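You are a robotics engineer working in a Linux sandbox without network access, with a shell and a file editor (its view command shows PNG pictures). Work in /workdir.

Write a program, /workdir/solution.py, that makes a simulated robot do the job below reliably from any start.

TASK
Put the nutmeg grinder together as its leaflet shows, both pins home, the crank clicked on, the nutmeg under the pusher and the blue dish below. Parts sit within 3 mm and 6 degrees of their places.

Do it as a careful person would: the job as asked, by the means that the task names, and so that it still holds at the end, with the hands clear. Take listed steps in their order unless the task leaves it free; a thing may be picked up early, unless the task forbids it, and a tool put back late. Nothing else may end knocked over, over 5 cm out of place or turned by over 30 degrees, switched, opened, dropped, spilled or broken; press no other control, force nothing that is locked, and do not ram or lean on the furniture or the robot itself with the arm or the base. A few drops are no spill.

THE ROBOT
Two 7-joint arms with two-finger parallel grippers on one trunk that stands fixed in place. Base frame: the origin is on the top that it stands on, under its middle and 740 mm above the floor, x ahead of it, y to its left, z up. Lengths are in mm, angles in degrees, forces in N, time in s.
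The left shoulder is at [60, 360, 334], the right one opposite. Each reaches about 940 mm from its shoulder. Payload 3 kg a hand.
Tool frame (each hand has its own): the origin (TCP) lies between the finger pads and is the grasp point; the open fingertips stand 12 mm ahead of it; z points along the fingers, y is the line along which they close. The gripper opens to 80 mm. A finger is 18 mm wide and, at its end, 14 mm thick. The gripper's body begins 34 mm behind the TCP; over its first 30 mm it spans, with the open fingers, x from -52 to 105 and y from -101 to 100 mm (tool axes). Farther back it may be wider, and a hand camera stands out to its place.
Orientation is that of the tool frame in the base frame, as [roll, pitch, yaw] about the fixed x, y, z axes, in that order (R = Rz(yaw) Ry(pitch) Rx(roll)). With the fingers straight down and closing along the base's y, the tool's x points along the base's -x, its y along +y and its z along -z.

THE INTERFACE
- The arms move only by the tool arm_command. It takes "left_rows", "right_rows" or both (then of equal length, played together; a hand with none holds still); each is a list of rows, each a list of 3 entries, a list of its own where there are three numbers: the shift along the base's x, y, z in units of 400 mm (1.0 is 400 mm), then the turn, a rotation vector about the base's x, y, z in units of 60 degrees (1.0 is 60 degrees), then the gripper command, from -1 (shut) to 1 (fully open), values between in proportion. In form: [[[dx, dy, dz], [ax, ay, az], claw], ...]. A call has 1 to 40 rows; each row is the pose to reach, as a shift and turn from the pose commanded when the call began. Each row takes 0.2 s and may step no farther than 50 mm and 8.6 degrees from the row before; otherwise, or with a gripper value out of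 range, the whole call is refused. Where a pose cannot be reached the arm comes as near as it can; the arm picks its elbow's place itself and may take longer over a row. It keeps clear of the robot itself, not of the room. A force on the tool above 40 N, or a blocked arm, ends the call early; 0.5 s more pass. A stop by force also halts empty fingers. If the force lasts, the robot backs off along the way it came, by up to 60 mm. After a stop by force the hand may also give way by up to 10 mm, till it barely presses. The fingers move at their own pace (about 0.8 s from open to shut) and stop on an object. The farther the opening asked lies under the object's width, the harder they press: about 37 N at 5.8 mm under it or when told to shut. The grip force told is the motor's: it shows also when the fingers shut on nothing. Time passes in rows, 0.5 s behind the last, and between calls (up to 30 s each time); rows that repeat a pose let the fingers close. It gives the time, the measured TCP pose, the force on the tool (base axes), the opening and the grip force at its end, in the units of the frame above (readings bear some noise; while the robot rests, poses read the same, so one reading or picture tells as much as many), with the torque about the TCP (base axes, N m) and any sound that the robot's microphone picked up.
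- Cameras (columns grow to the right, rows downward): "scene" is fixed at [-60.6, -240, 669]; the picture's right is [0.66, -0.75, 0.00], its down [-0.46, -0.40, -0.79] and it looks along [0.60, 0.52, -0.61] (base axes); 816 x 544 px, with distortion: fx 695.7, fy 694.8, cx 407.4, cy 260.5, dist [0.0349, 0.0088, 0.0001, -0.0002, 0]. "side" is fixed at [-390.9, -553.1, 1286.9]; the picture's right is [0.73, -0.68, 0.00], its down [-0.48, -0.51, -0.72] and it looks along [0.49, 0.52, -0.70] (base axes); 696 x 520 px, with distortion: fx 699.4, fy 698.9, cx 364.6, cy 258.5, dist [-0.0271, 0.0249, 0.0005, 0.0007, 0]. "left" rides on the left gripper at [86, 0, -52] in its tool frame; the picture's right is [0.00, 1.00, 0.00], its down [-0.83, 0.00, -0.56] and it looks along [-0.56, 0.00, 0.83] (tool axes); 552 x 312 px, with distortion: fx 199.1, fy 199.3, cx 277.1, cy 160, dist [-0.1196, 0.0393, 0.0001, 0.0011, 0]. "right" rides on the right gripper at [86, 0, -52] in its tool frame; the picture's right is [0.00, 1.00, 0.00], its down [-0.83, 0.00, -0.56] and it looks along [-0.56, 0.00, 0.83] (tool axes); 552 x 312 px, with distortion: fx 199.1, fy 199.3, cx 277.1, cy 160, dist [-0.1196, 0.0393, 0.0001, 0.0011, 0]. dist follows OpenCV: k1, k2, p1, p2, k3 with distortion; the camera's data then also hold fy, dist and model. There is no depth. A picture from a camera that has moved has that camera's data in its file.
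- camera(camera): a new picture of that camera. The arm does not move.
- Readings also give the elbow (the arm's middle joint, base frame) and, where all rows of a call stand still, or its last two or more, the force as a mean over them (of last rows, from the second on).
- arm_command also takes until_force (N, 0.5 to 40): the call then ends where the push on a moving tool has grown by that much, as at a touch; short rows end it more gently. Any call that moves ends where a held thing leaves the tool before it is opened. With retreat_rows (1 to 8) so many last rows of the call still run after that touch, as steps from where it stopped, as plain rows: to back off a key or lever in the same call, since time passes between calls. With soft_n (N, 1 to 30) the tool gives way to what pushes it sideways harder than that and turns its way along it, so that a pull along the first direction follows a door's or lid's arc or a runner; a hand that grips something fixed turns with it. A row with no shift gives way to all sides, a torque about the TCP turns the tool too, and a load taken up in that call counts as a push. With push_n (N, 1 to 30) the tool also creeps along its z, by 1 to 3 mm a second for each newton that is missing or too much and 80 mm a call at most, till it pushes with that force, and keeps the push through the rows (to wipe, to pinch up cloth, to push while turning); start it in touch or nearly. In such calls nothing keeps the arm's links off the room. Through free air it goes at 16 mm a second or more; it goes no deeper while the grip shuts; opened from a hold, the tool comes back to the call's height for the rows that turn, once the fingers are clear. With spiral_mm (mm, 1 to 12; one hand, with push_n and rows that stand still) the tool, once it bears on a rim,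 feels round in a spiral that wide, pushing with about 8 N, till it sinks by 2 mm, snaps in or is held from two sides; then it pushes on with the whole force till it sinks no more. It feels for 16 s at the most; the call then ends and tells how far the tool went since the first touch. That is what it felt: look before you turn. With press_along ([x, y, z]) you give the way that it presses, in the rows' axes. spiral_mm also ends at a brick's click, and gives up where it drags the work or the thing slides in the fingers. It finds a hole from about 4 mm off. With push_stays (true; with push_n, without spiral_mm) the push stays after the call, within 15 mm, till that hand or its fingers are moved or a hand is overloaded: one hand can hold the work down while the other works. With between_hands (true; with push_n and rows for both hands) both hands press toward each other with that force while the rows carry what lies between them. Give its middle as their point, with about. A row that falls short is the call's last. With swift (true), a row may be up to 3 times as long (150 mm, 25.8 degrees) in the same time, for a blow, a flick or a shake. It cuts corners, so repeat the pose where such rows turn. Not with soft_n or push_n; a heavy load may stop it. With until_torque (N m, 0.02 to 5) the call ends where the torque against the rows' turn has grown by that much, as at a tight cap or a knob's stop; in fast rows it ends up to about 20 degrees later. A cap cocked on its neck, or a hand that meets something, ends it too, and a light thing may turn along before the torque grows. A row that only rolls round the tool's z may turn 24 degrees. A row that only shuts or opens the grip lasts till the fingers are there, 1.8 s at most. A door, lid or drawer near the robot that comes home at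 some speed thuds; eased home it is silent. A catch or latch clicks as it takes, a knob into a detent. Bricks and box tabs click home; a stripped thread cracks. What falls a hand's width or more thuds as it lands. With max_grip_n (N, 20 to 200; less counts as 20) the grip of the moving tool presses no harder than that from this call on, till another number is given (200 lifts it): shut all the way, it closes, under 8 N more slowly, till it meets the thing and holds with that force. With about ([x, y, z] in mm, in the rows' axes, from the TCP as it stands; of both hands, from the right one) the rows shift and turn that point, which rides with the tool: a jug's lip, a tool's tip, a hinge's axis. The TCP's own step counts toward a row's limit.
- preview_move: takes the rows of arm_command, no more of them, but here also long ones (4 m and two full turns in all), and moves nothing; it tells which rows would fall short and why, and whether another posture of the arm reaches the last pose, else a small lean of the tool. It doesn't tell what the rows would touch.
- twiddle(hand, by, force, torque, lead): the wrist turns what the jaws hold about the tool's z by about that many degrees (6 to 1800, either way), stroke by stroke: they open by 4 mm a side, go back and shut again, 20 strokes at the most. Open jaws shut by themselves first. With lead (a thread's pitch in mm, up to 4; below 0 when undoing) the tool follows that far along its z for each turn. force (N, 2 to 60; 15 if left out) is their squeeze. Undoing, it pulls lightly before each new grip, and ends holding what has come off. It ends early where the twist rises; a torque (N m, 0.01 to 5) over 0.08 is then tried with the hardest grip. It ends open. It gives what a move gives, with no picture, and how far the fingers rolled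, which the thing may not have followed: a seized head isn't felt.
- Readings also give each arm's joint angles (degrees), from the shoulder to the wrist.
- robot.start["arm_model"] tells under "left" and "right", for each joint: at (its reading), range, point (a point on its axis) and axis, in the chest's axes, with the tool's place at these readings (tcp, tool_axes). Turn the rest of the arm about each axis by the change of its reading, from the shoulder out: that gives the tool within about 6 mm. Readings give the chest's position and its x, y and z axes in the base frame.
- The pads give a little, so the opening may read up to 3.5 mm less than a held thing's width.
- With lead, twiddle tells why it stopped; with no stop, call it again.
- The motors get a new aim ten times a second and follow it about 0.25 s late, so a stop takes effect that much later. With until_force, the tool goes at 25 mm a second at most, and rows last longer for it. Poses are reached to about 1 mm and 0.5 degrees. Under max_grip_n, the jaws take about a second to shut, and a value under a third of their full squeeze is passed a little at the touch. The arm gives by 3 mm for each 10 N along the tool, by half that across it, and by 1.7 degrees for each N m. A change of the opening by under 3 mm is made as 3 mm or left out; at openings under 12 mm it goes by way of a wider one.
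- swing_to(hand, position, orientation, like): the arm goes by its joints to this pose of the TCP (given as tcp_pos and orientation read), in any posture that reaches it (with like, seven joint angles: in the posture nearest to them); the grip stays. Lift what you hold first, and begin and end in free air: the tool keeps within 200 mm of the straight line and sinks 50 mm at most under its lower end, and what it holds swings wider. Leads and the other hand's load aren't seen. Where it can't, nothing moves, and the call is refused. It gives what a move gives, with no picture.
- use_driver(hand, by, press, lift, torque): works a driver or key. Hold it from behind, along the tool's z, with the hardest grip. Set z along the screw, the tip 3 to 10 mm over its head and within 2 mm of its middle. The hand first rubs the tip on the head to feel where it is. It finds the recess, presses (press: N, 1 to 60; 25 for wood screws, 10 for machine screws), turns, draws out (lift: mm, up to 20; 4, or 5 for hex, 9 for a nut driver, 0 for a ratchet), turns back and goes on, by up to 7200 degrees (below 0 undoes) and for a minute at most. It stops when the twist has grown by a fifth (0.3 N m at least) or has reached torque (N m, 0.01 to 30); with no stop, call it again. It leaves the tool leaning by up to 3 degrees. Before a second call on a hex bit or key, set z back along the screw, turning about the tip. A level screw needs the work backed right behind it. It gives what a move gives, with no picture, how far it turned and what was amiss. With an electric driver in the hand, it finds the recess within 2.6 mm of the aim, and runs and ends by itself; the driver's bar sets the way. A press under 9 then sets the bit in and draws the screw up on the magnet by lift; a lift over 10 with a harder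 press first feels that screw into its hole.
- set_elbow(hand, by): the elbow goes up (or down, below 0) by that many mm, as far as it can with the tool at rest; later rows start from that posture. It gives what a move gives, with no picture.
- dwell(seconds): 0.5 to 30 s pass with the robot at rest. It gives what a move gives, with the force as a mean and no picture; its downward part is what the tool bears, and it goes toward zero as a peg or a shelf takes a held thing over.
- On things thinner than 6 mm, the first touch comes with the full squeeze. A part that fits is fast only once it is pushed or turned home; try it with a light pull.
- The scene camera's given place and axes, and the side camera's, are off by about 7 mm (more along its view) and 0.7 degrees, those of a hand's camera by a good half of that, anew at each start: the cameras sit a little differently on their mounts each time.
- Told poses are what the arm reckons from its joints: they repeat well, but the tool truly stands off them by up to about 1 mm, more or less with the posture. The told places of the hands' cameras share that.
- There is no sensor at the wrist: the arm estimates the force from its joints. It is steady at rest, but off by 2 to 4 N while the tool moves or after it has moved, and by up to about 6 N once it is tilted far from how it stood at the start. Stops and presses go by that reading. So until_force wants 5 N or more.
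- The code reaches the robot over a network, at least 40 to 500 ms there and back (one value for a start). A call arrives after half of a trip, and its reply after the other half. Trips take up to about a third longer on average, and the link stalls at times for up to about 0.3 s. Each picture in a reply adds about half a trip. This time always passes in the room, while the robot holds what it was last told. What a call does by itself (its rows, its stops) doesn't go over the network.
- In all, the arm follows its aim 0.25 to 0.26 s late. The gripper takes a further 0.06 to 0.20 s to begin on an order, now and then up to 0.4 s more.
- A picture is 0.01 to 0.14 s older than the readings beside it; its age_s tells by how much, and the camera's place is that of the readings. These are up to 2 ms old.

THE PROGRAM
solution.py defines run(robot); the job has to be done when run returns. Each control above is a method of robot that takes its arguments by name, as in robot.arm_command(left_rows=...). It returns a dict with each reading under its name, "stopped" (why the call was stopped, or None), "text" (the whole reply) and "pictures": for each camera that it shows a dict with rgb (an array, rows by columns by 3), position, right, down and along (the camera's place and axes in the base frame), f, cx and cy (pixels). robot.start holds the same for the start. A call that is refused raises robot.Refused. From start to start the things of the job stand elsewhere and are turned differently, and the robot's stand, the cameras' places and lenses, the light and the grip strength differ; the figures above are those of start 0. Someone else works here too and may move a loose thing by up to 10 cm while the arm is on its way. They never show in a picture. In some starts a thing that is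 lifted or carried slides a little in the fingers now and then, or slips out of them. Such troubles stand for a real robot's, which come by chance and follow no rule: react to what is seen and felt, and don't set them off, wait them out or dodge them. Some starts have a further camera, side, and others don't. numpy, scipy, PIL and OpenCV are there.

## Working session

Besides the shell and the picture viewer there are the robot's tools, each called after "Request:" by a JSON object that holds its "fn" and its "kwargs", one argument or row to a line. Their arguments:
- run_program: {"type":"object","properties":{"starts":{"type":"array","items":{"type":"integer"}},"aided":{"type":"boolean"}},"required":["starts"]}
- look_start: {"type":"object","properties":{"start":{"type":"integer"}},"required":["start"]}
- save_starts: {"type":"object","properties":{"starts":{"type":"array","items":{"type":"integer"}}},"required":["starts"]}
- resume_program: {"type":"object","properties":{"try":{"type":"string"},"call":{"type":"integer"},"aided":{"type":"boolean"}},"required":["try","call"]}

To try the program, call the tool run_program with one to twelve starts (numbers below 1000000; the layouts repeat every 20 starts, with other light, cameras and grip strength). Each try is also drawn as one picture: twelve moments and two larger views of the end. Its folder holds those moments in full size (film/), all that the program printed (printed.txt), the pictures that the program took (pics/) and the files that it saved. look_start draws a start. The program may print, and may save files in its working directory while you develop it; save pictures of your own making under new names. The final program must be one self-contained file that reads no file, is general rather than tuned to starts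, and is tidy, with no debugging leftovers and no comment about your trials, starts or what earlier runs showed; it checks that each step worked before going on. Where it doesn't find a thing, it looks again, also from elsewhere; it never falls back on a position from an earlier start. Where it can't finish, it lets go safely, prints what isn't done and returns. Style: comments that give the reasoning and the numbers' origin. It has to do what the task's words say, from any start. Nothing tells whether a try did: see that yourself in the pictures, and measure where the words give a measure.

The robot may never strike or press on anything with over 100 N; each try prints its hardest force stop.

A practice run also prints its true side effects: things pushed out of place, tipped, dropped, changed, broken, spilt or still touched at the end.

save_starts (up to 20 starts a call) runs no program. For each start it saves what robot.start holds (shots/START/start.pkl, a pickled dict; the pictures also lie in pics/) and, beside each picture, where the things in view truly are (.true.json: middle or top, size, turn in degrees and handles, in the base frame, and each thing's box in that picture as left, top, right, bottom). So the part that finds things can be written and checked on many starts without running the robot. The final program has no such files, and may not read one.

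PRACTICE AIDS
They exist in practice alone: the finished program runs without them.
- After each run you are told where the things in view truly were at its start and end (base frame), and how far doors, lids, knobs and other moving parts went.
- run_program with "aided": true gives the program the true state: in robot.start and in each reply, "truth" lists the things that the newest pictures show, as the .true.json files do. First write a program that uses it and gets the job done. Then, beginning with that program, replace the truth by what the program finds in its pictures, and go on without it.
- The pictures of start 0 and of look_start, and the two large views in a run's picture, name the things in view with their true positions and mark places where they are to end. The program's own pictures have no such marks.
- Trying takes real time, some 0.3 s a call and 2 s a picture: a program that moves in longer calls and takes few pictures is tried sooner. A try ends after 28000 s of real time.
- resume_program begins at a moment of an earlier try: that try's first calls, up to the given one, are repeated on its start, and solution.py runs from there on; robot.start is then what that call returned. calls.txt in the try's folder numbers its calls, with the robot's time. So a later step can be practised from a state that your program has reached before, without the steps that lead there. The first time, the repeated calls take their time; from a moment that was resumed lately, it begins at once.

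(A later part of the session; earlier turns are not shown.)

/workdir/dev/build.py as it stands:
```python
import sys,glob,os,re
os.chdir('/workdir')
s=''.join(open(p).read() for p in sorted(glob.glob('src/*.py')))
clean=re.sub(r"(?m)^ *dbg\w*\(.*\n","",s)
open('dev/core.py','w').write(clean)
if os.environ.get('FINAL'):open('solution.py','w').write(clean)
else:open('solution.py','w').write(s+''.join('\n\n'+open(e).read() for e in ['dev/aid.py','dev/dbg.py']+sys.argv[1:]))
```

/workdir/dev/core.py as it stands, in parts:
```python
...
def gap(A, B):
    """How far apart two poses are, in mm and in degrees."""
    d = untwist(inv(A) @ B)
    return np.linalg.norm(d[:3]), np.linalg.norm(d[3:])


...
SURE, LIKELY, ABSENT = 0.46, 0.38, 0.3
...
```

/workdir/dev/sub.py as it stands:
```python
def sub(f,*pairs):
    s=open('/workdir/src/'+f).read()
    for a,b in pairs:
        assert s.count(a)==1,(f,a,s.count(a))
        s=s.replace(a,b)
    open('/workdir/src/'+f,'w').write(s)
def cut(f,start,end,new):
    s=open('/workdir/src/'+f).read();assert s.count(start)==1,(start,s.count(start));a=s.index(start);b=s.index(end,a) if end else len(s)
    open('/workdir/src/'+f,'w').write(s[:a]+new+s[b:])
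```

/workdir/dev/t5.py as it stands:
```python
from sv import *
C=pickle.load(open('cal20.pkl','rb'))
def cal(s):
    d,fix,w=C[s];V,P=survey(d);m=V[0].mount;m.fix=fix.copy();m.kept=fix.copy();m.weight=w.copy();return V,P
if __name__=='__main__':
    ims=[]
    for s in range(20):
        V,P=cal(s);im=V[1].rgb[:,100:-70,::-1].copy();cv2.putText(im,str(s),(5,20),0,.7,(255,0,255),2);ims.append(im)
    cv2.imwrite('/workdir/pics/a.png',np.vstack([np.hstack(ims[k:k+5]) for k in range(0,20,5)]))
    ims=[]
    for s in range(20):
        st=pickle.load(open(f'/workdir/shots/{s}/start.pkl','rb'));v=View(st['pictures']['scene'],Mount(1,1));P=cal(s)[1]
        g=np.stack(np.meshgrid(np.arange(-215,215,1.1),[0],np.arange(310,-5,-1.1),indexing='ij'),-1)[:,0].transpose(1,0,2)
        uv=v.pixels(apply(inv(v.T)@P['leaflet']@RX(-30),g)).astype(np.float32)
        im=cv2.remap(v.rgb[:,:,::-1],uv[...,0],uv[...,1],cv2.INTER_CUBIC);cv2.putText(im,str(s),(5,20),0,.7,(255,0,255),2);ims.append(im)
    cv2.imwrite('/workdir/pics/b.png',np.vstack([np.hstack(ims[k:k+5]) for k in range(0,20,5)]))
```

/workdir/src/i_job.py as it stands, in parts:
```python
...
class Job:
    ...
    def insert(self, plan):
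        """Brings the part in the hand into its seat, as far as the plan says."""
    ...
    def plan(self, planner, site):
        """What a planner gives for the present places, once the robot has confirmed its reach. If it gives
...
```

```bash
cd /workdir; cat src/i_job.py
```

```text
# ---------------------------------------------------------------------------
# The job
# ---------------------------------------------------------------------------

# The table lies in front of the left arm. From 350 mm up, these six camera places (x, y, the hand's
# heading) show all of it twice or more; the differing headings bring out how the camera sits on its hand.
SURVEY = ((250, 170, -20), (440, 150, -90), (620, 170, -170), (620, 350, -180), (440, 350, -110), (260, 360, 0))
TABLE = ((100, -30), (800, 700))
PARKING = {"left": TR(600, 400, 640) @ RY(-40) @ lean(90, 0), "right": TR(460, -260, 320) @ DOWN}
TRIES = 12
# Only where nothing else helps may plans use up nearly half of the hand's 4 mm of air, and then also turn the
# elbow aside. Close to its own foot, the arm gains reach so, above all with its forearm rolled over.
RESORTS = ((0.0, (0,)), (1.8, (0,)), (1.8, (0, 10, -10, 15, -15, 20, -20, 60)))
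# Headings (from the base's x) along which a part shows well, and how deep it sits.
SIGHTS = {"pin1": (135, 45, 160), "pin2": (135, 45, 160), "drum": (110, 140, 80), "crank": (30, 60, 0),
          "dish": (130, 90, 170)}
NEAR = 2.0      # mm before a hole's mouth at which a part is lined up
# Where the mouth is tried if a part lands on its rim; the fits leave about half a mm a side.
PECKS = [(0, 0)] + [(r * np.cos(a), r * np.sin(a)) for r, first in ((0.9, 0), (1.7, 0.5))
                    for a in first + np.pi / 3 * np.array([0, 3, 1, 4, 2, 5])]


class Job:
    def __init__(self, robot):
        self.robot, self.reply = robot, robot.start
        self.places = {}            # the pose of each thing, as last seen
        self.built = ["base"]       # the parts that are on the grinder
        self.lost = set()           # things that are no longer where they were last seen
        self.faint = set()          # things that were missed in a picture though they had not moved
        self.tries = 0              # how often the present step has failed
        self.clicked = False        # whether the crank was heard to snap on
        self.arms = self.left, self.right = [Arm(self, hand, PARKING[hand]) for hand in ("left", "right")]
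        self.left.other, self.right.other = self.right, self.left

    def call(self, control, **arguments):
        reply = getattr(self.robot, control)(**arguments)
        if "left_tcp_pos" in reply:     # a picture comes without readings
            self.reply = reply
        self.clicked = self.clicked or "snap" in reply["text"] or "click" in reply["text"]
        dbg_call(self, control, arguments, reply)
        return reply

    # Looking ---------------------------------------------------------------

    def survey(self, aside=0):
        """Pictures of the whole table; `aside` gives other places to look from."""
        views = []
        for x, y, heading in SURVEY:
            T = lean(heading + 20 * aside, 34)
            T[:3, 3] = np.array([x + 40 * aside, y - 30 * abs(aside), 350]) - (T @ CAMERA)[:3, 3]
            views += self.left.look_from([shifted(T, UP * higher) for higher in (0, 50, 100)])
        if not views:
            raise Trouble("the left arm finds no way to look at the table")
        return views

    def look_at(self, arm, point, heading, slope, reach):
        arm.other.park()
        return arm.look_from(plan_views(arm, self.places, point, heading, slope, reach))

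    def calibrate(self, views, reaches):
        """Fits all known things and the cameras' mounts to each other."""
        bodies = {name: resting(name, T, 3, 3) for name, T in self.places.items() if name != "leaflet"}
        for mount in {view.mount for view in views}:
            mount.forget()
        fit(list(bodies.values()), views, reaches, learn=True)
        self.places.update({name: body.T for name, body in bodies.items()})
        dbg("cal", [a.mount.fix.round(2) for a in self.arms], {n: round(float(b.score), 2) for n, b in bodies.items()})

    def find_everything(self):
        self.places, self.lost, views = {}, set(), []
        for arm in self.arms:
            arm.mount = Mount()
        for aside in (0, 1, -1):
            views += self.survey(aside)
            # Things of a clear colour are found though the camera is unsure; they tell how it sits.
            for names, slack in ((("base", "dish", "chute"), 3.5), (LYING, 1.5)):
                slices = Slices(views, *TABLE, slack)
                for name in names:
                    bodies = [] if name in self.places else candidates(name, slices, self.places, first_pose(name))
                    if bodies and bodies[0].score > (SURE if name in SEATS else LIKELY):
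                        self.places[name] = bodies[0].T
                if self.places:
                    self.calibrate(views, (6, 3))
            # The hand goes down for a closer look only when it knows where the leaflet stands.
            for name in SEATS if "leaflet" in self.places else ():
                if name not in self.places:
                    self.locate(name, candidates(name, slices, self.places, first_pose(name)), dict(self.places), aside)
            missing = [name for name in LYING if name not in self.places]
            if not missing:
                break
        else:
            raise Trouble("not found: " + ", ".join(missing))
        self.places["rest"] = rest_under(self.places)
        self.calibrate(views, (3,))
        # Close, slanting pictures tell a camera's shift from its turn; the right camera is measured here too.
        base = self.places["base"][:3, 3] + UP * 20
        for heading in (60, 170):
            views += self.look_at(self.left, base, heading, 55, 170)
        self.calibrate(views, (3,))
        for nearer, heading, slope, reach in ((90, 0, 90, 300), (0, 40, 55, 190), (0, 130, 60, 190)):
            views += self.look_at(self.right, base - [0, nearer, 0], heading, slope, reach)
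            self.calibrate(views, (12, 6, 3) if reach == 300 else (6, 3))
        # Pictures from before and after a thing was moved don't belong in one fit.
        for view in views:
            self.watch(view)
        if "base" in self.lost:
            raise Trouble("the base has moved between the pictures")

    def watch(self, view):
        """Notes the things on the table that should show in a picture, but don't."""
        for name in {"base", *self.steps_left()} - {self.left.load, self.right.load} - self.faint:
            _, uv, across = view.outline(SHAPES[name], self.places[name], others(self.places, name))
            enough = {"nutmeg": 15, "base": 120}.get(name, 50)
            if len(uv) > enough and view.match(uv, across, 3, 1.5)[1].mean() < ABSENT:
                self.lost.add(name)
                dbg("MISSED", name, len(uv), view.match(uv, across, 3, 1.5)[1].mean().round(2))

    def look_round(self, aside=0):
        """Looks whether all things are where they were, and searches for those that are not."""
        views = self.survey(aside)
        for name in {"base", *self.steps_left()} - {self.left.load, self.right.load}:
            body = self.grinder(3) if name == "base" else resting(name, self.places[name], 3, 4)
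            fit([body], views, (3,), others(self.places, *(self.built if name == "base" else [name])))
            dbg("  still", name, round(body.score, 2), body.points)
            if body.score < LIKELY:
                self.lost.add(name)
                continue
            if name in self.lost:
                self.lost.remove(name)
                self.faint.add(name)
            self.relocate(name, body.T)
        for more in (0, 1, -1):
            if self.lost:
                views += self.survey(aside + more) if more else []
                self.search(views, aside + more, bool(more))
        if self.lost:
            raise Trouble("not found: " + ", ".join(sorted(self.lost)))

    def search(self, views, aside, thorough):
        """Looks for the lost things on the table. The part whose turn it is may also have fallen into its seat."""
        slices = Slices(views, *TABLE, 1.5)
        for name in sorted(self.lost):
            known = without(self.places, [*self.lost, *(self.built if name == "base" else [])])
            bodies = candidates(name, slices, known, flat_poses(name))
            bodies += candidates(name, slices, known, leaning_poses(name), 4)[:8] if thorough else []
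            if self.locate(name, sorted(bodies, key=lambda body: -body.score), known, aside):
                self.lost.remove(name)
            elif [name] == self.steps_left()[:1] and np.hypot(*(self.seat(name) - self.places[name])[:2, 3]) < 50:
                self.lost.remove(name)
                self.built.append(name)
                last, self.places[name] = self.places[name], self.seat(name)
                try:
                    self.inspect(name, self.left, least=LIKELY)
                except Trouble:
                    self.places[name] = last

    def locate(self, name, bodies, known, aside):
        """Looks from three sides at the places where a part seemed to be from afar, and under that where it was
        lost, till it shows well near one of them. Notes its pose and tells whether it did."""
        before, tried, fallen = dict(self.places), [], name in self.lost
        spots = [body.T for body in bodies if body.score > 0.25]
        if fallen:
            last = pose(middle_of(name, self.places[name]) * [1, 1, 0]) @ LYING[name][0][0]
            spots.insert(int(bool(bodies) and bodies[0].score > LIKELY), last)
        dbg("locate", name, [(round(float(b.score), 2), middle_of(name, b.T).round().tolist()) for b in bodies[:4]])
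        while spots and len(tried) < 4:
            T = spots.pop(0)
            point = middle_of(name, T)
            if any(np.linalg.norm(point - other) < 40 for other in tried):
                continue
            tried.append(point)
            self.relocate(name, T)      # so that the hand keeps clear of it
            views = [view for heading, slope in ((160, 55), (90, 70), (20, 55))
                     for view in self.look_at(self.left, point, heading + 25 * aside, slope, 200)]
            body = views and recognised(name, Slices(views, point[:2] - 120, point[:2] + 120, 1.5), known, fallen)
            dbg("  close", point.round(), len(views), body and (round(float(body.score), 2), middle_of(name, body.T).round().tolist()))
            dbg_true(name, point)
            if body and np.linalg.norm(middle_of(name, body.T) - point) < 50:
                self.relocate(name, body.T)
                dbg("refound", name, fmt(body.T))
                return True
            spots = [body.T] + spots if body else spots
        self.places = before
        return False

    def relocate(self, name, T):
        """Notes a part's new pose; what is built on it goes along."""
        poses = {name: T}
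        for other in self.built[1:]:
            if SEATS[other].taker in poses:
                poses[other] = T @ inv(self.places[name]) @ self.places[other]
        self.places.update(poses)

    def grinder(self, mm):
        base = self.places["base"]
        return Body([(name, inv(base) @ self.places[name]) for name in self.built], base, (mm, mm, 0, 0, 0, 0.75 * mm))

    def see_grinder(self, views):
        """Corrects the place of the grinder as a whole, if enough of it shows."""
        body = self.grinder(2)
        fit([body], views, (4, 2), others(self.places, *self.built))
        dbg("  grinder", body.move.round(1), round(body.score, 2), body.points)
        if body.points > 120:
            if body.score < ABSENT:
                self.lost.add("base")
                raise Trouble("the grinder is not where it was")
            self.relocate("base", body.T)
        dbg_seen(self, 'base')

    def see_part(self, name, views, mm, degrees, along=0.0):
        """Corrects the pose of a part on the grinder, where the joints' play lets it lean. `along` is how far
        it may be from there on the way in. Tells how well it was seen."""
        T, way, screens = self.places[name], self.way_in(name), others(self.places, name)
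        axes = inv(T) @ pose(middle_of(name, T), self.places["base"][:3, :3])
        sigma = np.maximum([mm, mm, 0.4], np.abs(way @ (T @ axes)[:3, :3]) * along)
        starts = [T] + [shifted(self.seat(name), -way * short) for short in range(0, 29, 4) if name in PUSHED]
        if name == "drum":      # far out, it tips over the lip of the housing's mouth, as its 3 mm of play allow
            lip = self.places["housing"] @ TR(24.8, 0, AXLE_Z - 23.5)
            starts += [lip @ RY(np.degrees(3 / (50 - short))) @ inv(lip) @ shifted(self.seat(name), -way * short)
                       for short in range(24, 40, 4)]
        bodies = [Body([(name, EYE4)], S, (*sigma, degrees, degrees, degrees), axes) for S in starts]
        if name == "crank":     # friction stops its swing up to some 15 degrees from plumb
            bodies = [Body([(name, EYE4)], T @ RZ(a), (mm, mm, along, degrees, degrees, 6))
                      for a in (0, 7, -7, 14, -14, 21, -21)]
        for body in bodies:
            fit([body], views, (2 * max(mm, along) + 1, 2), screens)
        # Where the pictures leave it open, the part is taken to be where the hand has left it.
        body = max(bodies, key=lambda body: body.score + 0.07 * (body is bodies[0] and name in PUSHED))
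        dbg("  part", name, body.move.round(1), round(body.score, 2), body.points, round(painted(name, body.T, views, screens), 2))
        if body.points < (12 if name == "nutmeg" else 35):
            return 0.0
        # Edges between faces of one strong colour hardly show from close by, but the colour does. The drum's
        # holes offer edges for any outline, so in the chute only the nutmeg's colour counts.
        colour = painted(name, body.T, views, screens)
        by_edges = body.score - {"nutmeg": 1, "drum": 0.2 * (1 - colour)}.get(name, 0)
        score = max(by_edges, SURE * colour * (len(views) > 1))
        if score > ABSENT:
            self.relocate(name, body.T)
        dbg_seen(self, name)
        return score

    def way_in(self, name):
        return self.places[SEATS[name].taker][:3, :3] @ SEATS[name].way

    def see_load(self, arm, view):
        """Corrects how the part lies in the fingers, and notes whether it has slid there.

        The hand's own camera hardly tells how far away the part is, so the fit keeps close to the pose in
        which it was taken. A slide shows in that its edges leave the pixels where they last were; the
        changing background alone spoils up to a third of them."""
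        arm.check_load()
        if arm.marks and len(arm.marks[0]) > 10:
            offset, weight = view.match(*arm.marks, 0, 0.7)
            stayed = ((np.abs(offset) < 0.6) & (weight > 0.15)).mean()
            arm.slid = bool(arm.slid or stayed < 0.5)
            dbg("  stayed", round(stayed, 2), len(offset), "SLID" * int(stayed < 0.5))
        screens = others(self.places, arm.load)
< truncated lines 260-456 >
...ips 2 mm before the drum's rim, since the crank would push it out."""
        arm, helper, way = plan.arm, plan.arm.other, self.way_in("drum")
        self.dare(1)
        pushes = plan_pushes(helper, "drum", without(self.places, ["crank"]), 0)
        passed = [arm.read("joint angles"), arm.chain.solve(plan.goal.pose @ inv(arm.grip))[0][0]]
        push = pushes and backstop(arm, passed, pushes)
        if not push:
            raise Trouble("no hand has room to hold the drum in")
        helper.travel(shifted(push.pose, -way * 25), push.opening)
        helper.move(shifted(push.pose, -way * 2), 4)
        helper.settle(shifted(push.pose, -way * 2))

    def click(self, arm):
        """Both hands close in till the crank snaps on, which takes 10 to 18 N. Its arm levers the hand round by a
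        degree for each 7 N; that is taken back step by step, or the hub would jam askew."""
        helper, way, start = arm.other, self.way_in("crank"), arm.T
        free, pressed, self.clicked = arm.force() @ way, 0, False
        for _ in range(16):
            reply = self.call("arm_command", **arm.step(way, untwist(start @ inv(arm.T))[3:]), **helper.step(-way))
            pressed = free - arm.force() @ way
            dbg("  click", self.clicked, round(pressed, 1), round(helper.force() @ way, 1), fmt(inv(self.places["housing"]) @ arm.T @ arm.grip))
            if self.clicked or pressed > 25 or reply["stopped"]:
                break
        # Each arm gives by up to 4 mm for 10 N; that is taken back before anything lets go.
        ease = 0.3 * max(pressed, 0) + 0.5
        self.call("arm_command", **arm.step(-way * ease), **helper.step(way * ease))
        helper.fingers(OFF_RIM)
        self.call("arm_command", **helper.step(way * 8))
        with suppress(Trouble):
            helper.move(shifted(helper.T, way * 17), 4)
            helper.park()
        if not self.clicked:
            raise Trouble("the crank did not click")

    # Steps -----------------------------------------------------------------

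    def seat(self, name):
        return self.places[SEATS[name].taker] @ (HANGING if name == "crank" else SEATS[name].pose)

    def misfit(self, name):
        """How far a part is from its seat: mm along the way in and across it, and degrees other than about a
        round part's axis."""
        seat, T = self.seat(name), self.places[name]
        slant = np.degrees(np.arccos(np.clip(seat[:3, 2] @ T[:3, 2], -1, 1)))
        middle, way = SHAPES[name].tri.mean((0, 1)) * (name != "crank"), self.way_in(name)
        off = apply(seat, middle) - apply(T, middle)
        degrees = slant if name in (*PUSHED, "dish", "nutmeg") else gap(seat, T)[1]
        return off @ way, np.linalg.norm(np.cross(off, way)), degrees

    def steps_left(self):
        return [name for name in SEATS if name not in self.built]

    def dare(self, resort):
        for arm in self.arms:
            arm.daring, arm.swivels = RESORTS[resort]

    def plan(self, planner, site):
        """What a planner gives for the present places, once the robot has confirmed its reach. If it gives
        nothing, loose parts are set aside, with the base's `site` kept free."""
        for resort in range(len(RESORTS)):
            self.dare(resort)
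            for _ in range(14):
                if self.lost:
                    self.look_round()
                plan = planner(self.places)
                if plan is None:
                    aside = plan_aside(self.arms, planner, self.places, self.steps_left(), site)
                    if aside is None:
                        break
                    if self.confirmed(aside):
                        self.shift(aside)
                elif plan is True or self.confirmed(plan):
                    return plan
        for name in blockers(planner, self.places, self.steps_left()) or ():
            self.nudge(name)
        raise Trouble("the hands have no room for it")

    def nudge(self, name):
        """Slides a part out of a corner where no hand can take it. It may turn or topple on the way, so it has to
        be found anew."""
        ways = list(ways_out(self.arms, name, self.places))
        push = self.choose(lambda arm: plan_nudges(arm, name, self.places, ways))
        dbg("nudge", name, push and (push.arm.hand, round(push.margin, 1), fmt(push.pose), push.way.round(1)))
        if push:
            arm = push.arm
            arm.travel(push.pose @ TR(0, 0, -BACK), 0)
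            arm.settle(push.pose @ TR(0, 0, -BACK))
            if arm.feel_to(push.pose):
                arm.push(push.way, NUDGE + 5, 9)
                self.places[name] = shifted(self.places[name], (arm.T - push.pose)[:3, 3])
            self.lost.add(name)
            arm.move(arm.T @ TR(0, 0, -BACK), 8)
            raise Trouble(f"the {name} lay where no hand could take it")

    def confirmed(self, plan):
        return all(plan.arm.reaches(T @ plan.grasp) for T in (plan.lying, plan.goal.pose))

    def make_room(self):
        """Turns the base to face the hands, and moves parts that could not be reached when their turn comes."""
        self.dare(0)
        site = plan_site(self.arms, self.places)
        if site is not None:
            self.shift(self.plan(lambda places: plan_shift(self.arms, "base", site, places), site))
        for name in SEATS:
            self.plan(lambda places: True if lack(self.arms, [name], places) < UNDOABLE else None, self.places["base"])

    def bring(self, name):
        """Takes a part to its seat, or as near to it as the fingers can go, and lets go of it."""
        plan = self.plan(lambda places: plan_step(self.arms, name, places), self.places["base"])
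        arm, way = plan.arm, self.way_in(name)
        self.take(plan)
        try:
            self.insert(plan)
            if name == "crank":
                self.click(arm)
        except Trouble:
            out = plan.goal.length + 12 - (plan.goal.pose - arm.T @ arm.grip)[:3, 3] @ way
            # The part is drawn out for another try. If it holds fast, it is left there and looked at.
            begun = arm.load and out > 0 and gap(arm.T @ arm.grip, plan.goal.pose)[0] < plan.goal.length + 30
            if not begun or arm.feel_to(shifted(arm.T, -way * out), -way, 7):
                raise
        self.let_go(arm)
        self.built.append(name)
        self.places[name] = shifted(self.seat(name), -way * plan.goal.short * (way[2] > -0.5))
        return arm

    def straighten_crank(self):
        """Friction stops the crank's swing up to 18 degrees from plumb. The drum, whose rim is easier to get at,
        turns it the rest of the way."""
        for _ in range(3):
            axle = self.places["housing"] @ TR(0, 0, AXLE_Z)
            _, y, z = (inv(axle) @ self.places["crank"] @ BALL)[:3, 3]
            angle = np.degrees(np.arctan2(y, -z))
            spin = axle @ RX(-angle) @ inv(axle)
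            push = abs(angle) > 2.5 and self.choose(lambda arm: plan_turns(arm, self.places, spin))
            dbg("  plumb", round(angle, 1), push and (push.arm.hand, round(push.margin, 1), fmt(push.pose)))
            if not push:
                return
            arm = push.arm
            arm.travel(push.pose @ TR(0, 0, -BACK), push.opening)
            arm.settle(push.pose @ TR(0, 0, -BACK))
            if arm.feel_to(push.pose):
                arm.fingers(0)
                dbg("  rim", arm.width, arm.force().round(1))
                arm.rows(line(arm.T, spin @ arm.T, angle=2) + [spin @ arm.T])
                arm.fingers(push.opening)
                self.places["crank"] = self.seat("crank")
            arm.move(arm.T @ TR(0, 0, -BACK), 8)
            self.inspect("crank", arm)

    def see_tower(self, views, name):
        self.see_grinder(views)
        for part in ("column", "housing"):
            if part in self.built and part != name:
                self.see_part(part, views, 1.5, 1.2)
        return self.see_part(name, views, 1.2, 1.5, 2.5)

    def is_home(self, name):
        """Sideways, the seat leaves a part no more than its play, and the nutmeg may roll to the chute's wall; so
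        what counts is how deep it sits. Pictures tell a height less well than a length, but there the part's weight
        helps it home. The dish alone lies loose. The crank is free to turn."""
        short, aside, degrees = self.misfit(name)
        return name == "nutmeg" or (-6 < short < (3.5 if SEATS[name].way[2] else 2.1)
                                    and aside < (2.6 if name == "dish" else 5)
                                    and degrees < (25 if name == "crank" else 4.5))

    def inspect(self, name, arm, home=True, least=ABSENT):
        """Sees how a part sits on the grinder: from where the hand is, and while in doubt from more sides."""
        views, expected = [arm.look()], self.places[name]
        middle = middle_of(name, expected)
        for heading in [*SIGHTS.get(name, (90, 150, 30)), None]:
            self.relocate(name, expected)
            score = self.see_tower(views, name)
            dbg("  seen", name, round(score, 2), np.round(self.misfit(name), 1), self.reply["time"])
            if heading is None or (score > LIKELY and (self.is_home(name) or not home or len(views) > 1)):
                break
            slope = 85 if name == "nutmeg" else 35
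            views += self.look_at(self.left, middle, yaw_of(self.places["base"]) + heading, slope, 150)
        for view in views:
            self.watch(view)
        if score < least:
            self.built.remove(name)
            self.lost.add(name)
            raise Trouble(f"the {name} is not seen on the grinder")

    def do_step(self, name):
        pushed = name in PUSHED
        self.inspect(name, self.left if name in self.built else self.bring(name), home=not pushed)
        for _ in range(3 * pushed):
            self.inspect(name, self.push_home(name))
            if self.is_home(name):
                break
        if name == "crank":
            self.straighten_crank()
        dbg("done", name, np.round(self.misfit(name), 1), self.reply["time"])
        if not self.is_home(name):
            # A loose part is taken out and put in anew, unless it bears others.
            if not pushed and name != "crank" and all(SEATS[other].taker != name for other in self.built[1:]):
                self.built.remove(name)
            short, aside, degrees = self.misfit(name)
            raise Trouble(f"it sits {short:.1f} mm short, {aside:.1f} mm aside and {degrees:.1f} degrees askew")

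    def put_back(self, arm):
        """Sets down what a hand holds: where it came from, or else on the nearest free spot."""
        name, rest = arm.load, without(self.places, [arm.load])
        spots = table_spots(name, {**rest, name: arm.source}, ROUND, 30, nearest_rest(name, arm.source))
        spots = sorted(spots[has_air(name, spots, rest)], key=lambda T: sum(gap(T, arm.source)))
        if is_laid_out(name, arm.source) and air_round(name, arm.source, without(rest, ["rest"]), 1)[0] > 0:
            spots.insert(0, arm.source)
        arm.other.park()
        for T in spots[:300]:
            tool = T @ inv(arm.grip)
            high = shifted(tool, UP * (17 + SLIDE))
            if arm.can_be_at(tool, load=False) and arm.can_be_at(high) and arm.way_to(high) is not None:
                return self.set_down(arm, T)
        raise Trouble(f"there is no place to set the {name} down")

    def recover(self):
        """Empties the hands and looks at all things anew. If something has moved, that must be found before
        anything is set down, unless the load is the base, which would fill the picture."""
        for arm in self.arms:
            # A part that has slipped lies somewhere under the fingers.
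            back = arm.T @ TR(0, 0, -BACK)
            if not arm.load and not arm.swivel and arm.T[2, 3] < 150 and arm.can_be_at(back):
                arm.move(back, 8)
        for arm in self.arms:
            if arm.load:
                if self.lost and arm.load != "base":
                    self.look_round()
                self.put_back(arm)
        self.look_round((self.tries - 1) % 2)

    def attempt(self, what, step, *arguments):
        """Does a step. If it fails, all is looked at anew, the hands are emptied, and it is tried again."""
        for self.tries in range(TRIES):
            try:
                if self.tries and step != self.find_everything:
                    self.recover()
                return step(*arguments)
            except (Trouble, self.robot.Refused) as trouble:
                print(f"{what}: {trouble}")
                dbg("TROUBLE", what, trouble, self.calls)
        raise Trouble(f"{what} failed {TRIES} times")

    def review(self):
        """Later steps may have disturbed earlier ones, so the finished grinder is looked at from three sides. Gives the
        parts in doubt. Column and housing are right if their pins are home, and the pusher hides the nutmeg."""
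        middle, front = apply(self.places["housing"], [0, 0, 30]), yaw_of(self.places["base"])
        views = [view for heading in (140, 90, 50)
                 for view in self.look_at(self.left, middle, front + heading, 30, 190)]
        doubts = []
        for name in ("pin1", "pin2", "drum", "crank", "chute", "pusher", "dish"):
            score = self.see_tower(views, name)
            dbg("  review", name, round(score, 2), np.round(self.misfit(name), 1))
            if score < ABSENT or not self.is_home(name) or self.misfit(name)[2] > 4.5:
                doubts.append(name)
        return doubts

    def work(self):
        # The left hand may start over the leaflet, so it first draws back toward the table's front.
        self.right.park()
        self.left.move(shifted(self.left.T, [0, -60, max(0, 310 - self.left.T[2, 3])]))
        self.attempt("looking", self.find_everything)
        dbg_truth(self)
        self.attempt("making room", self.make_room)
        for name in SEATS:
            self.attempt(name, self.do_step, name)
        for name in self.attempt("last look", self.review):
            self.attempt(name, self.do_step, name)

    def clear_hands(self):
        """Leaves both hands empty and away from the work, whatever has gone before."""
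        def lower(arm):
            arm.push(-UP, arm.T[2, 3], 8)
            self.let_go(arm)

        for arm in self.arms:
            for step in (self.put_back, self.put_back, lower):
                if arm.load:
                    with suppress(Trouble, self.robot.Refused):
                        step(arm)
        for arm in self.arms * 2:
            with suppress(Trouble, self.robot.Refused):
                arm.park()


def run(robot):
    job = Job(robot)
    try:
        job.work()
    except (Trouble, robot.Refused) as trouble:
        print(f"Not finished: {trouble}. Still to be put in: {', '.join(job.steps_left()) or 'nothing'}.")
    job.clear_hands()
    dbg_end(job)
```

```bash
cd /workdir; sed -n 258,460p src/i_job.py
```

```text
            dbg("  stayed", round(stayed, 2), len(offset), "SLID" * int(stayed < 0.5))
        screens = others(self.places, arm.load)
        body = Body([(arm.load, EYE4)], arm.taken, (0.5, 0.3, 0.5, 0.5, 0.4, 0.5), inv(arm.taken), held=True)
        fit([body], [view], (4, 2), screens)
        dbg("  load", arm.load, body.move.round(1), round(body.score, 2), body.points, arm.width)
        arm.grip = body.T
        self.places[arm.load] = arm.T @ arm.grip
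        _, uv, across = view.outline(SHAPES[arm.load], self.places[arm.load], screens, True)
        offset, weight = view.match(uv, across, 3, 1.5) if len(uv) else (np.zeros(0),) * 2
        arm.marks = (uv + offset[:, None] * across)[weight > 0.3], across[weight > 0.3]
        dbg_held(arm)

    # Handling --------------------------------------------------------------

    def take(self, plan):
        name, arm = plan.name, plan.arm
        dbg("take", name, arm.hand, round(plan.margin, 1), plan.goal.short, fmt(plan.lying @ plan.grasp), "->", fmt(plan.goal.pose @ plan.grasp))
        arm.other.park()
        T = plan.lying @ plan.grasp
        swivel = plan_takes(arm, T[None], plan.width, solids_of(self.places, but=[name]))[1][0]
        arm.travel(T @ TR(0, 0, -BACK), min(plan.width + GAPE, 80), swivel)
        view = arm.look()
        self.watch(view)
        body = resting(name, plan.lying, 3, 4)
        fit([body], [view], (14, 5, 2), others(self.places, name))
        dbg("  before", body.move.round(1), round(body.score, 2), body.points)
        if body.score < ABSENT or gap(body.T, plan.lying)[0] > 6:
            self.lost.add(name)
        if self.lost:
            raise Trouble("not where it was: " + ", ".join(sorted(self.lost)))
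        self.places[name] = arm.source = body.T
        T = body.T @ plan.grasp
        # The fingers come down 3 mm beside the crank's arm, and only then move up to it.
        above = shifted(T, -3 * body.T[:3, 2] * (name == "crank")) @ TR(0, 0, -BACK)
        arm.settle(above)
        if not arm.feel_to(T):
            arm.move(above, 10)
            raise Trouble(f"the fingers met something on their way to the {name}")
        arm.fingers(0)
        dbg("  grip", arm.width, arm.force().round(1), arm.read("joint angles"))
        if not -5 < arm.width - plan.width < 3:
            arm.fingers(min(plan.width + GAPE, 80))
            arm.move(above, 10)
            raise Trouble(f"the fingers did not get the {name}")
        arm.load, arm.held_width, arm.marks, arm.slid = name, arm.width, None, False
        arm.grip = arm.taken = inv(arm.T) @ body.T
        self.see_load(arm, arm.look())
        # A part that sits askew on the grinder has to come out of its seat first.
        seated = name in SEATS and name not in PUSHED and gap(body.T, self.seat(name))[0] < 20
        arm.move(shifted(arm.T, UP * (LIFT + SEATS[name].depth if seated else LIFT)), 5)
        self.see_load(arm, arm.look())

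    def let_go(self, arm):
        self.places[arm.load] = arm.T @ arm.grip
        arm.load = None
        arm.fingers(arm.held_width + SLACKEN)
        arm.move(arm.T @ TR(0, 0, -BACK), 8)

    def set_down(self, arm, T):
        """Puts the part in the hand on the table at T."""
        name = arm.load
        arm.come_over(shifted(T @ inv(arm.grip), UP * 17))
        height = (arm.T @ arm.grip - T)[2, 3]
        # The base weighs 16 N, and the table should have taken most of that before the fingers open.
        arm.push(-UP, height + (10 if name == "base" else 4), 14 if name == "base" else 6)
        dbg("  down", fmt(arm.T @ arm.grip), arm.force().round(1))
        self.let_go(arm)
        body, view = resting(name, T, 3, 4), arm.look()
        fit([body], [view], (10, 4, 2), others(self.places, name))
        dbg("  stands", body.move.round(1), round(body.score, 2))
        self.places[name] = body.T
        self.watch(view)
        if body.score < ABSENT:
            self.lost.add(name)
            raise Trouble(f"the {name} is not where it was set down")

    def shift(self, plan):
        self.take(plan)
        self.set_down(plan.arm, plan.goal.pose)

    def line_up(self, plan, before):
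        """Holds the part `before` mm short of where it is to be let go, by a picture that shows both it and
        what takes it, so that the errors of arm and camera drop out. Gives the tool's pose at that goal."""
        name, arm, taker = plan.name, plan.arm, SEATS[plan.name].taker
        for _ in range(3):
            view = arm.look()
            self.see_load(arm, view)
            # After a slide its pose is known to some mm only, so it is better taken anew.
            if arm.slid and name != "nutmeg" and self.tries < 5:
                raise Trouble(f"the {name} has slid in the fingers")
            self.see_grinder([view])
            self.watch(view)
            if taker != "base":
                self.see_part(taker, [view], 0.8, 0.7)
            way = self.way_in(name)
            T = shifted(self.places[taker] @ plan.goal.seat @ inv(arm.grip), -way * plan.goal.short)
            off = gap(arm.T @ arm.grip, shifted(T, -way * before) @ arm.grip)
            if not arm.can_be_at(T, load=False):
                raise Trouble(f"the hand has no room to bring the {name} in")
            arm.settle(shifted(T, -way * before))
            if off[0] < 2 and off[1] < 1.5:
                break
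        return T

    def insert(self, plan):
        """Brings the part in the hand into its seat, as far as the plan says."""
        name, arm, goal = plan.name, plan.arm, plan.goal
        arm.come_over(shifted(goal.pose @ inv(arm.grip), entry(goal)))
        self.line_up(plan, goal.length + 8)
        if name == "crank":
            self.back_up(plan)
        T = self.line_up(plan, goal.length + NEAR + 1)
        way = self.way_in(name)
        sides = unit(np.cross(way, [0.3, 0.3, 1] if abs(way[2]) < 0.5 else self.places["base"][:3, 1]))
        sides = np.array([sides, np.cross(way, sides)])

        def left_to_go():
            return (T[:3, 3] - arm.T[:3, 3]) @ way

        # Parts that stand in their seats are pressed on it. Where one only has to be far enough in, a
        # push must stay under the 9 N that tip the grinder.
        beyond = 0 if goal.short or name == "crank" else 9
        start, landed = goal.length + NEAR, 0.0
        for k, peck in enumerate(PECKS):
            on_rim = name in ("chute", "pusher") and landed > goal.length - 3
            if not (on_rim and self.corner_first(arm, shifted(T, -way * landed), k)):
                arm.settle(shifted(T, peck @ sides - way * start))
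            arm.push(way, left_to_go() + beyond, 8 if way[2] < -0.5 else 6)
            landed = left_to_go()
            dbg("  peck", k, bool(self.reply["stopped"]), round(left_to_go(), 1), (sides @ (arm.T[:3, 3] - T[:3, 3])).round(1), arm.force().round(1))
            if landed < -6:
                raise Trouble(f"the {name} met no seat")
            if landed < (4.5 if name == "crank" else np.clip(goal.length / 4, 2.5, 5)):
                return
            start = landed + 3 if landed > goal.length - 3 else min(landed + 3, goal.length + NEAR)
            arm.rows([shifted(arm.T, -way * (start - landed))] * 2)
            if k % 4 == 0 and start > goal.length - 3:
                T = self.line_up(plan, start)
        raise Trouble(f"the {name} does not go in")

    def corner_first(self, arm, T, k):
        """Starts a square part that lands on its seat's rim with the tool at T; tells whether there was room to.

        These parts have no chamfer and half a mm of play. Tilted by 7 degrees, the k-th corner dips 2.2 mm into
        the mouth while the others are still above the rim. Moved outward, it finds the two walls, and the tower
        yields to it. Set upright there, the part has all the play on its far sides."""
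        corner = T @ arm.grip @ RZ(45 + 90 * k) @ TR(np.hypot(*SHAPES[arm.load].solids[0][1][:2]), 0, 0)
        stages = (-2.2, 2.5, 7), (-2.2, -2.2, 7), (2, -2.2, 7), (2, -2.2, 0), (1, -4, 0), (0, -5, 0)
        poses = [corner @ TR(out, 0, up) @ RY(tilt) @ inv(corner) @ T for out, up, tilt in stages]
        if not arm.can_be_at(poses[0], load=False):
            return False
        arm.move(poses[0], 2)
        arm.settle(poses[0])
        arm.rows([S for A, B in zip(poses, poses[1:]) for S in line(A, B, 1, 1) + [B]], until_force=8)
        dbg("  corner", self.reply["stopped"], untwist(inv(corner) @ arm.T @ inv(T) @ corner).round(1))
        return True

    def choose(self, planner):
        """The best of the hand poses that a planner gives for either arm, or None."""
        for resort in [0] * 6 + [1] * 6:
            self.dare(resort)
            push = best_of(push._replace(worth=push.worth - cost)
                           for arm, cost in zip(self.arms, (0, 4)) for push in planner(arm))
            if push and push.arm.reaches(push.pose):
                return push
        return None

    def push_home(self, name):
        """Pushes a pin or the drum the last of its way with the fingertips; gives the arm that did it."""
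        way = self.way_in(name)
        short = max((self.seat(name) - self.places[name])[:3, 3] @ way, 0) + 2
        push = self.choose(lambda arm: plan_pushes(arm, name, self.places, short))
        if not push:
            raise Trouble(f"no hand has room to push the {name} home")
        arm, T = push.arm, push.pose
        arm.travel(shifted(T, -way * (short + 25)), push.opening)
        arm.move(shifted(T, -way * (short + 6)), 5)
        arm.settle(shifted(T, -way * (short + 6)))
        # The tower gives way by up to 12 mm before it pushes back, so the push goes on past the seat, in
        # steps with the force read at rest.
        free = None
        for _ in range(int(short + 18)):
            self.call("arm_command", **arm.step(way))
            free = arm.force() @ way if free is None else free
            dbg("  push", round((arm.T[:3, 3] - T[:3, 3]) @ way, 1), round(free - arm.force() @ way, 1))
            if free - arm.force() @ way > 6:
                break
        left = (T[:3, 3] - arm.T[:3, 3]) @ way
        dbg("  pushed", arm.hand, round(-left, 1), round(free - arm.force() @ way, 1), "from", round(short, 1))
        self.call("arm_command", **arm.step(-way * 4))
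        if name == "drum":
            arm.move(shifted(T, -way * max(left + 2, -2)), 3)
            arm.fingers(OFF_RIM)
        arm.move(shifted(T, -way * (short + 25)), 4)
        self.places[name] = shifted(self.seat(name), -way * max(left - 1, 0))
        return arm

    def back_up(self, plan):
        """Sets the other hand's fingertips 2 mm before the drum's rim, since the crank would push it out."""
        arm, helper, way = plan.arm, plan.arm.other, self.way_in("drum")
        self.dare(1)
        pushes = plan_pushes(helper, "drum", without(self.places, ["crank"]), 0)
        passed = [arm.read("joint angles"), arm.chain.solve(plan.goal.pose @ inv(arm.grip))[0][0]]
```

```bash
cd /workdir/dev; export OMP_NUM_THREADS=1 OPENBLAS_NUM_THREADS=1; (python3 t9.py 0 1 2 3 4 5 6 7 8 9 > /tmp/t9a.txt 2>&1 &) ; python3 t9.py 10 11 12 13 14 15 16 17 18 19 > /tmp/t9b.txt 2>&1; sleep 20; tail -30 /tmp/t9a.txt | cut -c1-220; tail -30 /tmp/t9b.txt | cut -c1-220
```

```text
0 44s base [438. 352.] 0 [base: column 8/t30 [515. 438.] 3s] -> [418. 332.] -15 8/t15 colu 8/t20 pin1 6/t50 hous 8/t40 pin2 6/t55/s8 drum 8/t35 cran R8/t21 chut 8/t10 nutm R1/t15 push 3/t10 dish 1/t30
1 37s base [433. 438.] -90 [base: housing 3/t50 [220. 266.] 2s] -> [413. 438.] -2 2/t10 colu 8/t65 pin1 6/t50 hous 6/t60 pin2 6/t55/s8 drum 8/t35 cran R6/t60 chut 8/t10 nutm 4/t10 push 7/t5 dish 1/t30
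2 10s base [365. 346.] 139 -> [385. 326.] 0 6/t20 colu 8/t60 pin1 6/t50 hous 7/t55 pin2 6/t55/s8 drum 8/t35 cran R2/t23 chut 8/t15 nutm R8/t0 push 5/t10 dish 1/t30
3 14s base [380. 453.] 88 -> [420. 493.] 4 8/t20 colu 7/t40 pin1 6/t50 hous 2/t45 pin2 6/t55/s8 drum 8/t35 cran R6/t60 chut 8/t5 nutm 8/t0 push 8/t0 dish 1/t30
4 2s base [396. 313.] -4 colu 8/t40 pin1 6/t50 hous R8/t25 pin2 6/t55/s8 drum 8/t35 cran R3/t23 chut 8/t15 nutm R8/t0 push 5/t5 dish 1/t30
5 2s base [465. 355.] 2 colu R1/t25 pin1 4/t40 hous 8/t30 pin2 6/t55/s8 drum 8/t35 cran R8/t21 chut 8/t45 nutm R7/t5 push 8/t0 dish 1/t30
6 72s base [380. 332.] 173 -> [420. 312.] 13 8/t15 colu 8/t55 pin1 5/t45 hous R8/t35 pin2 6/t55/s8 drum 8/t35 cran R7/t27 chut 0/t20 nutm R8/t0 push 7/t5 dish 1/t30
7 1s base [425. 376.] -10 [pin1: chute 4/t10 [495. 264.] 2s] colu 8/t40 pin1 3/t40 hous 8/t55 pin2 6/t55/s8 drum 8/t35 cran R8/t20 chut 7/t5 nutm R5/t5 push 7/t5 dish 1/t30
10 2s base [446. 387.] -10 [housing: housing 5/t50 [644. 270.] 2s] colu 8/t30 pin1 6/t50 hous 8/t10 pin2 6/t55/s8 drum 4/t15 cran R7/t43 chut 8/t5 nutm 8/t0 push 8/t0 dish 1/t30
11 2s base [369. 245.] -25 colu 8/t40 pin1 4/t40 hous 4/t45 pin2 6/t55/s8 drum 8/t35 cran R8/t20 chut 8/t15 nutm R8/t0 push 5/t10 dish 1/t30
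12 2s base [445. 381.] -1 colu 8/t10 pin1 2/t35 hous 4/t40 pin2 2/t55 drum 8/t35 cran R8/t21 chut 8/t5 nutm 8/t0 push 8/t0 dish 1/t30
13 75s base [368. 352.] -175 -> [388. 352.] 2 6/t20 [housing: None NONE None 0s] colu 8/t50 pin1 6/t50 hous 0/t35! pin2 6/t55/s8 drum 8/t35 cran R6/t60 chut 8/t15 nutm R8/t0 push 5/t10 dish 1/t30
14 32s base [474. 355.] -151 -> [454. 355.] -1 8/t15 colu 8/t45 pin1 3/t40 hous 8/t45 pin2 6/t55/s8 drum 8/t35 cran R8/t23 chut 8/t5 nutm 1/t15 push 8/t0 dish 1/t30
15 7s base [445. 350.] 2 -> [405. 350.] 0 8/t20 colu 5/t30 pin1 3/t40 hous R8/t25 pin2 6/t55/s8 drum 4/t15 cran R6/t21 chut 8/t50 nutm R4/t10 push 6/t5 dish 1/t30
16 2s base [393. 338.] 158 [base: housing 3/t40 [504. 414.] 2s] -> [393. 338.] 0 6/t20 colu 8/t20 pin1 6/t50 hous 8/t15 pin2 6/t55/s8 drum 8/t35 cran R5/t40 chut 8/t15 nutm R8/t0 push 5/t10 dish 1/t30
17 2s base [435. 277.] -177 -> [435. 277.] 1 8/t15 colu R8/t10 pin1 5/t45 hous R8/t10 pin2 4/t55 drum 8/t35 cran R8/t12 chut 8/t5 nutm 8/t0 push 8/t0 dish 1/t30
18 45s base [346. 347.] 81 -> [346. 347.] 15 R8/t5 [housing: None NONE None 0s] [housing: None NONE None 0s] [housing: housing 1/t0 [491. 280.] 5s] colu 8/t45 pin1 6/t50 hous 8/t30 pin2 6/t55/s8 drum 8/t35 cran R6/t60 ch
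19 43s base [466. 372.] 171 -> [466. 412.] 0 8/t15 [housing: housing 3/t45 [641. 210.] 2s] colu 8/t45 pin1 4/t40 hous 8/t10 pin2 6/t55/s8 drum 8/t35 cran R8/t40 chut 8/t5 nutm 8/t0 push 8/t0 dish 1/t30
```

```bash
cd /workdir; cat /tmp/t9a.txt | tail -2 | cut -c1-220; python3 - <<'E'
import sys
sys.path.insert(0,'/workdir/dev')
from sub import *
sub('i_job.py',("""        if body.score < ABSENT or gap(body.T, plan.lying)[0] > 6:
""","""        if body.score < ABSENT * (0.7 if name in self.faint else 1) or gap(body.T, plan.lying)[0] > 6:
"""))
E
export OMP_NUM_THREADS=1 OPENBLAS_NUM_THREADS=1; python3 dev/build.py; python3 dev/lint.py; rm -rf bak/src_068; cp -r src bak/src_068
```

```text
8 59s base [445. 473.] -7 [column: housing 8/t60 [551. 350.] 2s] [crank: crank 2/t30 [366. 342.] 4s] colu 8/t60 pin1 4/t40 hous 8/t10 pin2 6/t55/s8 drum 8/t35 cran R4/t60 chut 8/t5 nutm 4/t10 push 7/t5 dish 1/t30
9 1s base [433. 300.] -170 -> [433. 300.] 5 5/t10 colu 8/t30 pin1 4/t40 hous 5/t50 pin2 4/t55 drum 8/t35 cran R8/t6 chut 8/t5 nutm 8/t0 push 8/t0 dish 1/t30
unused def run
undefined set()
2483 lines; >120: 0 >130: 0
```

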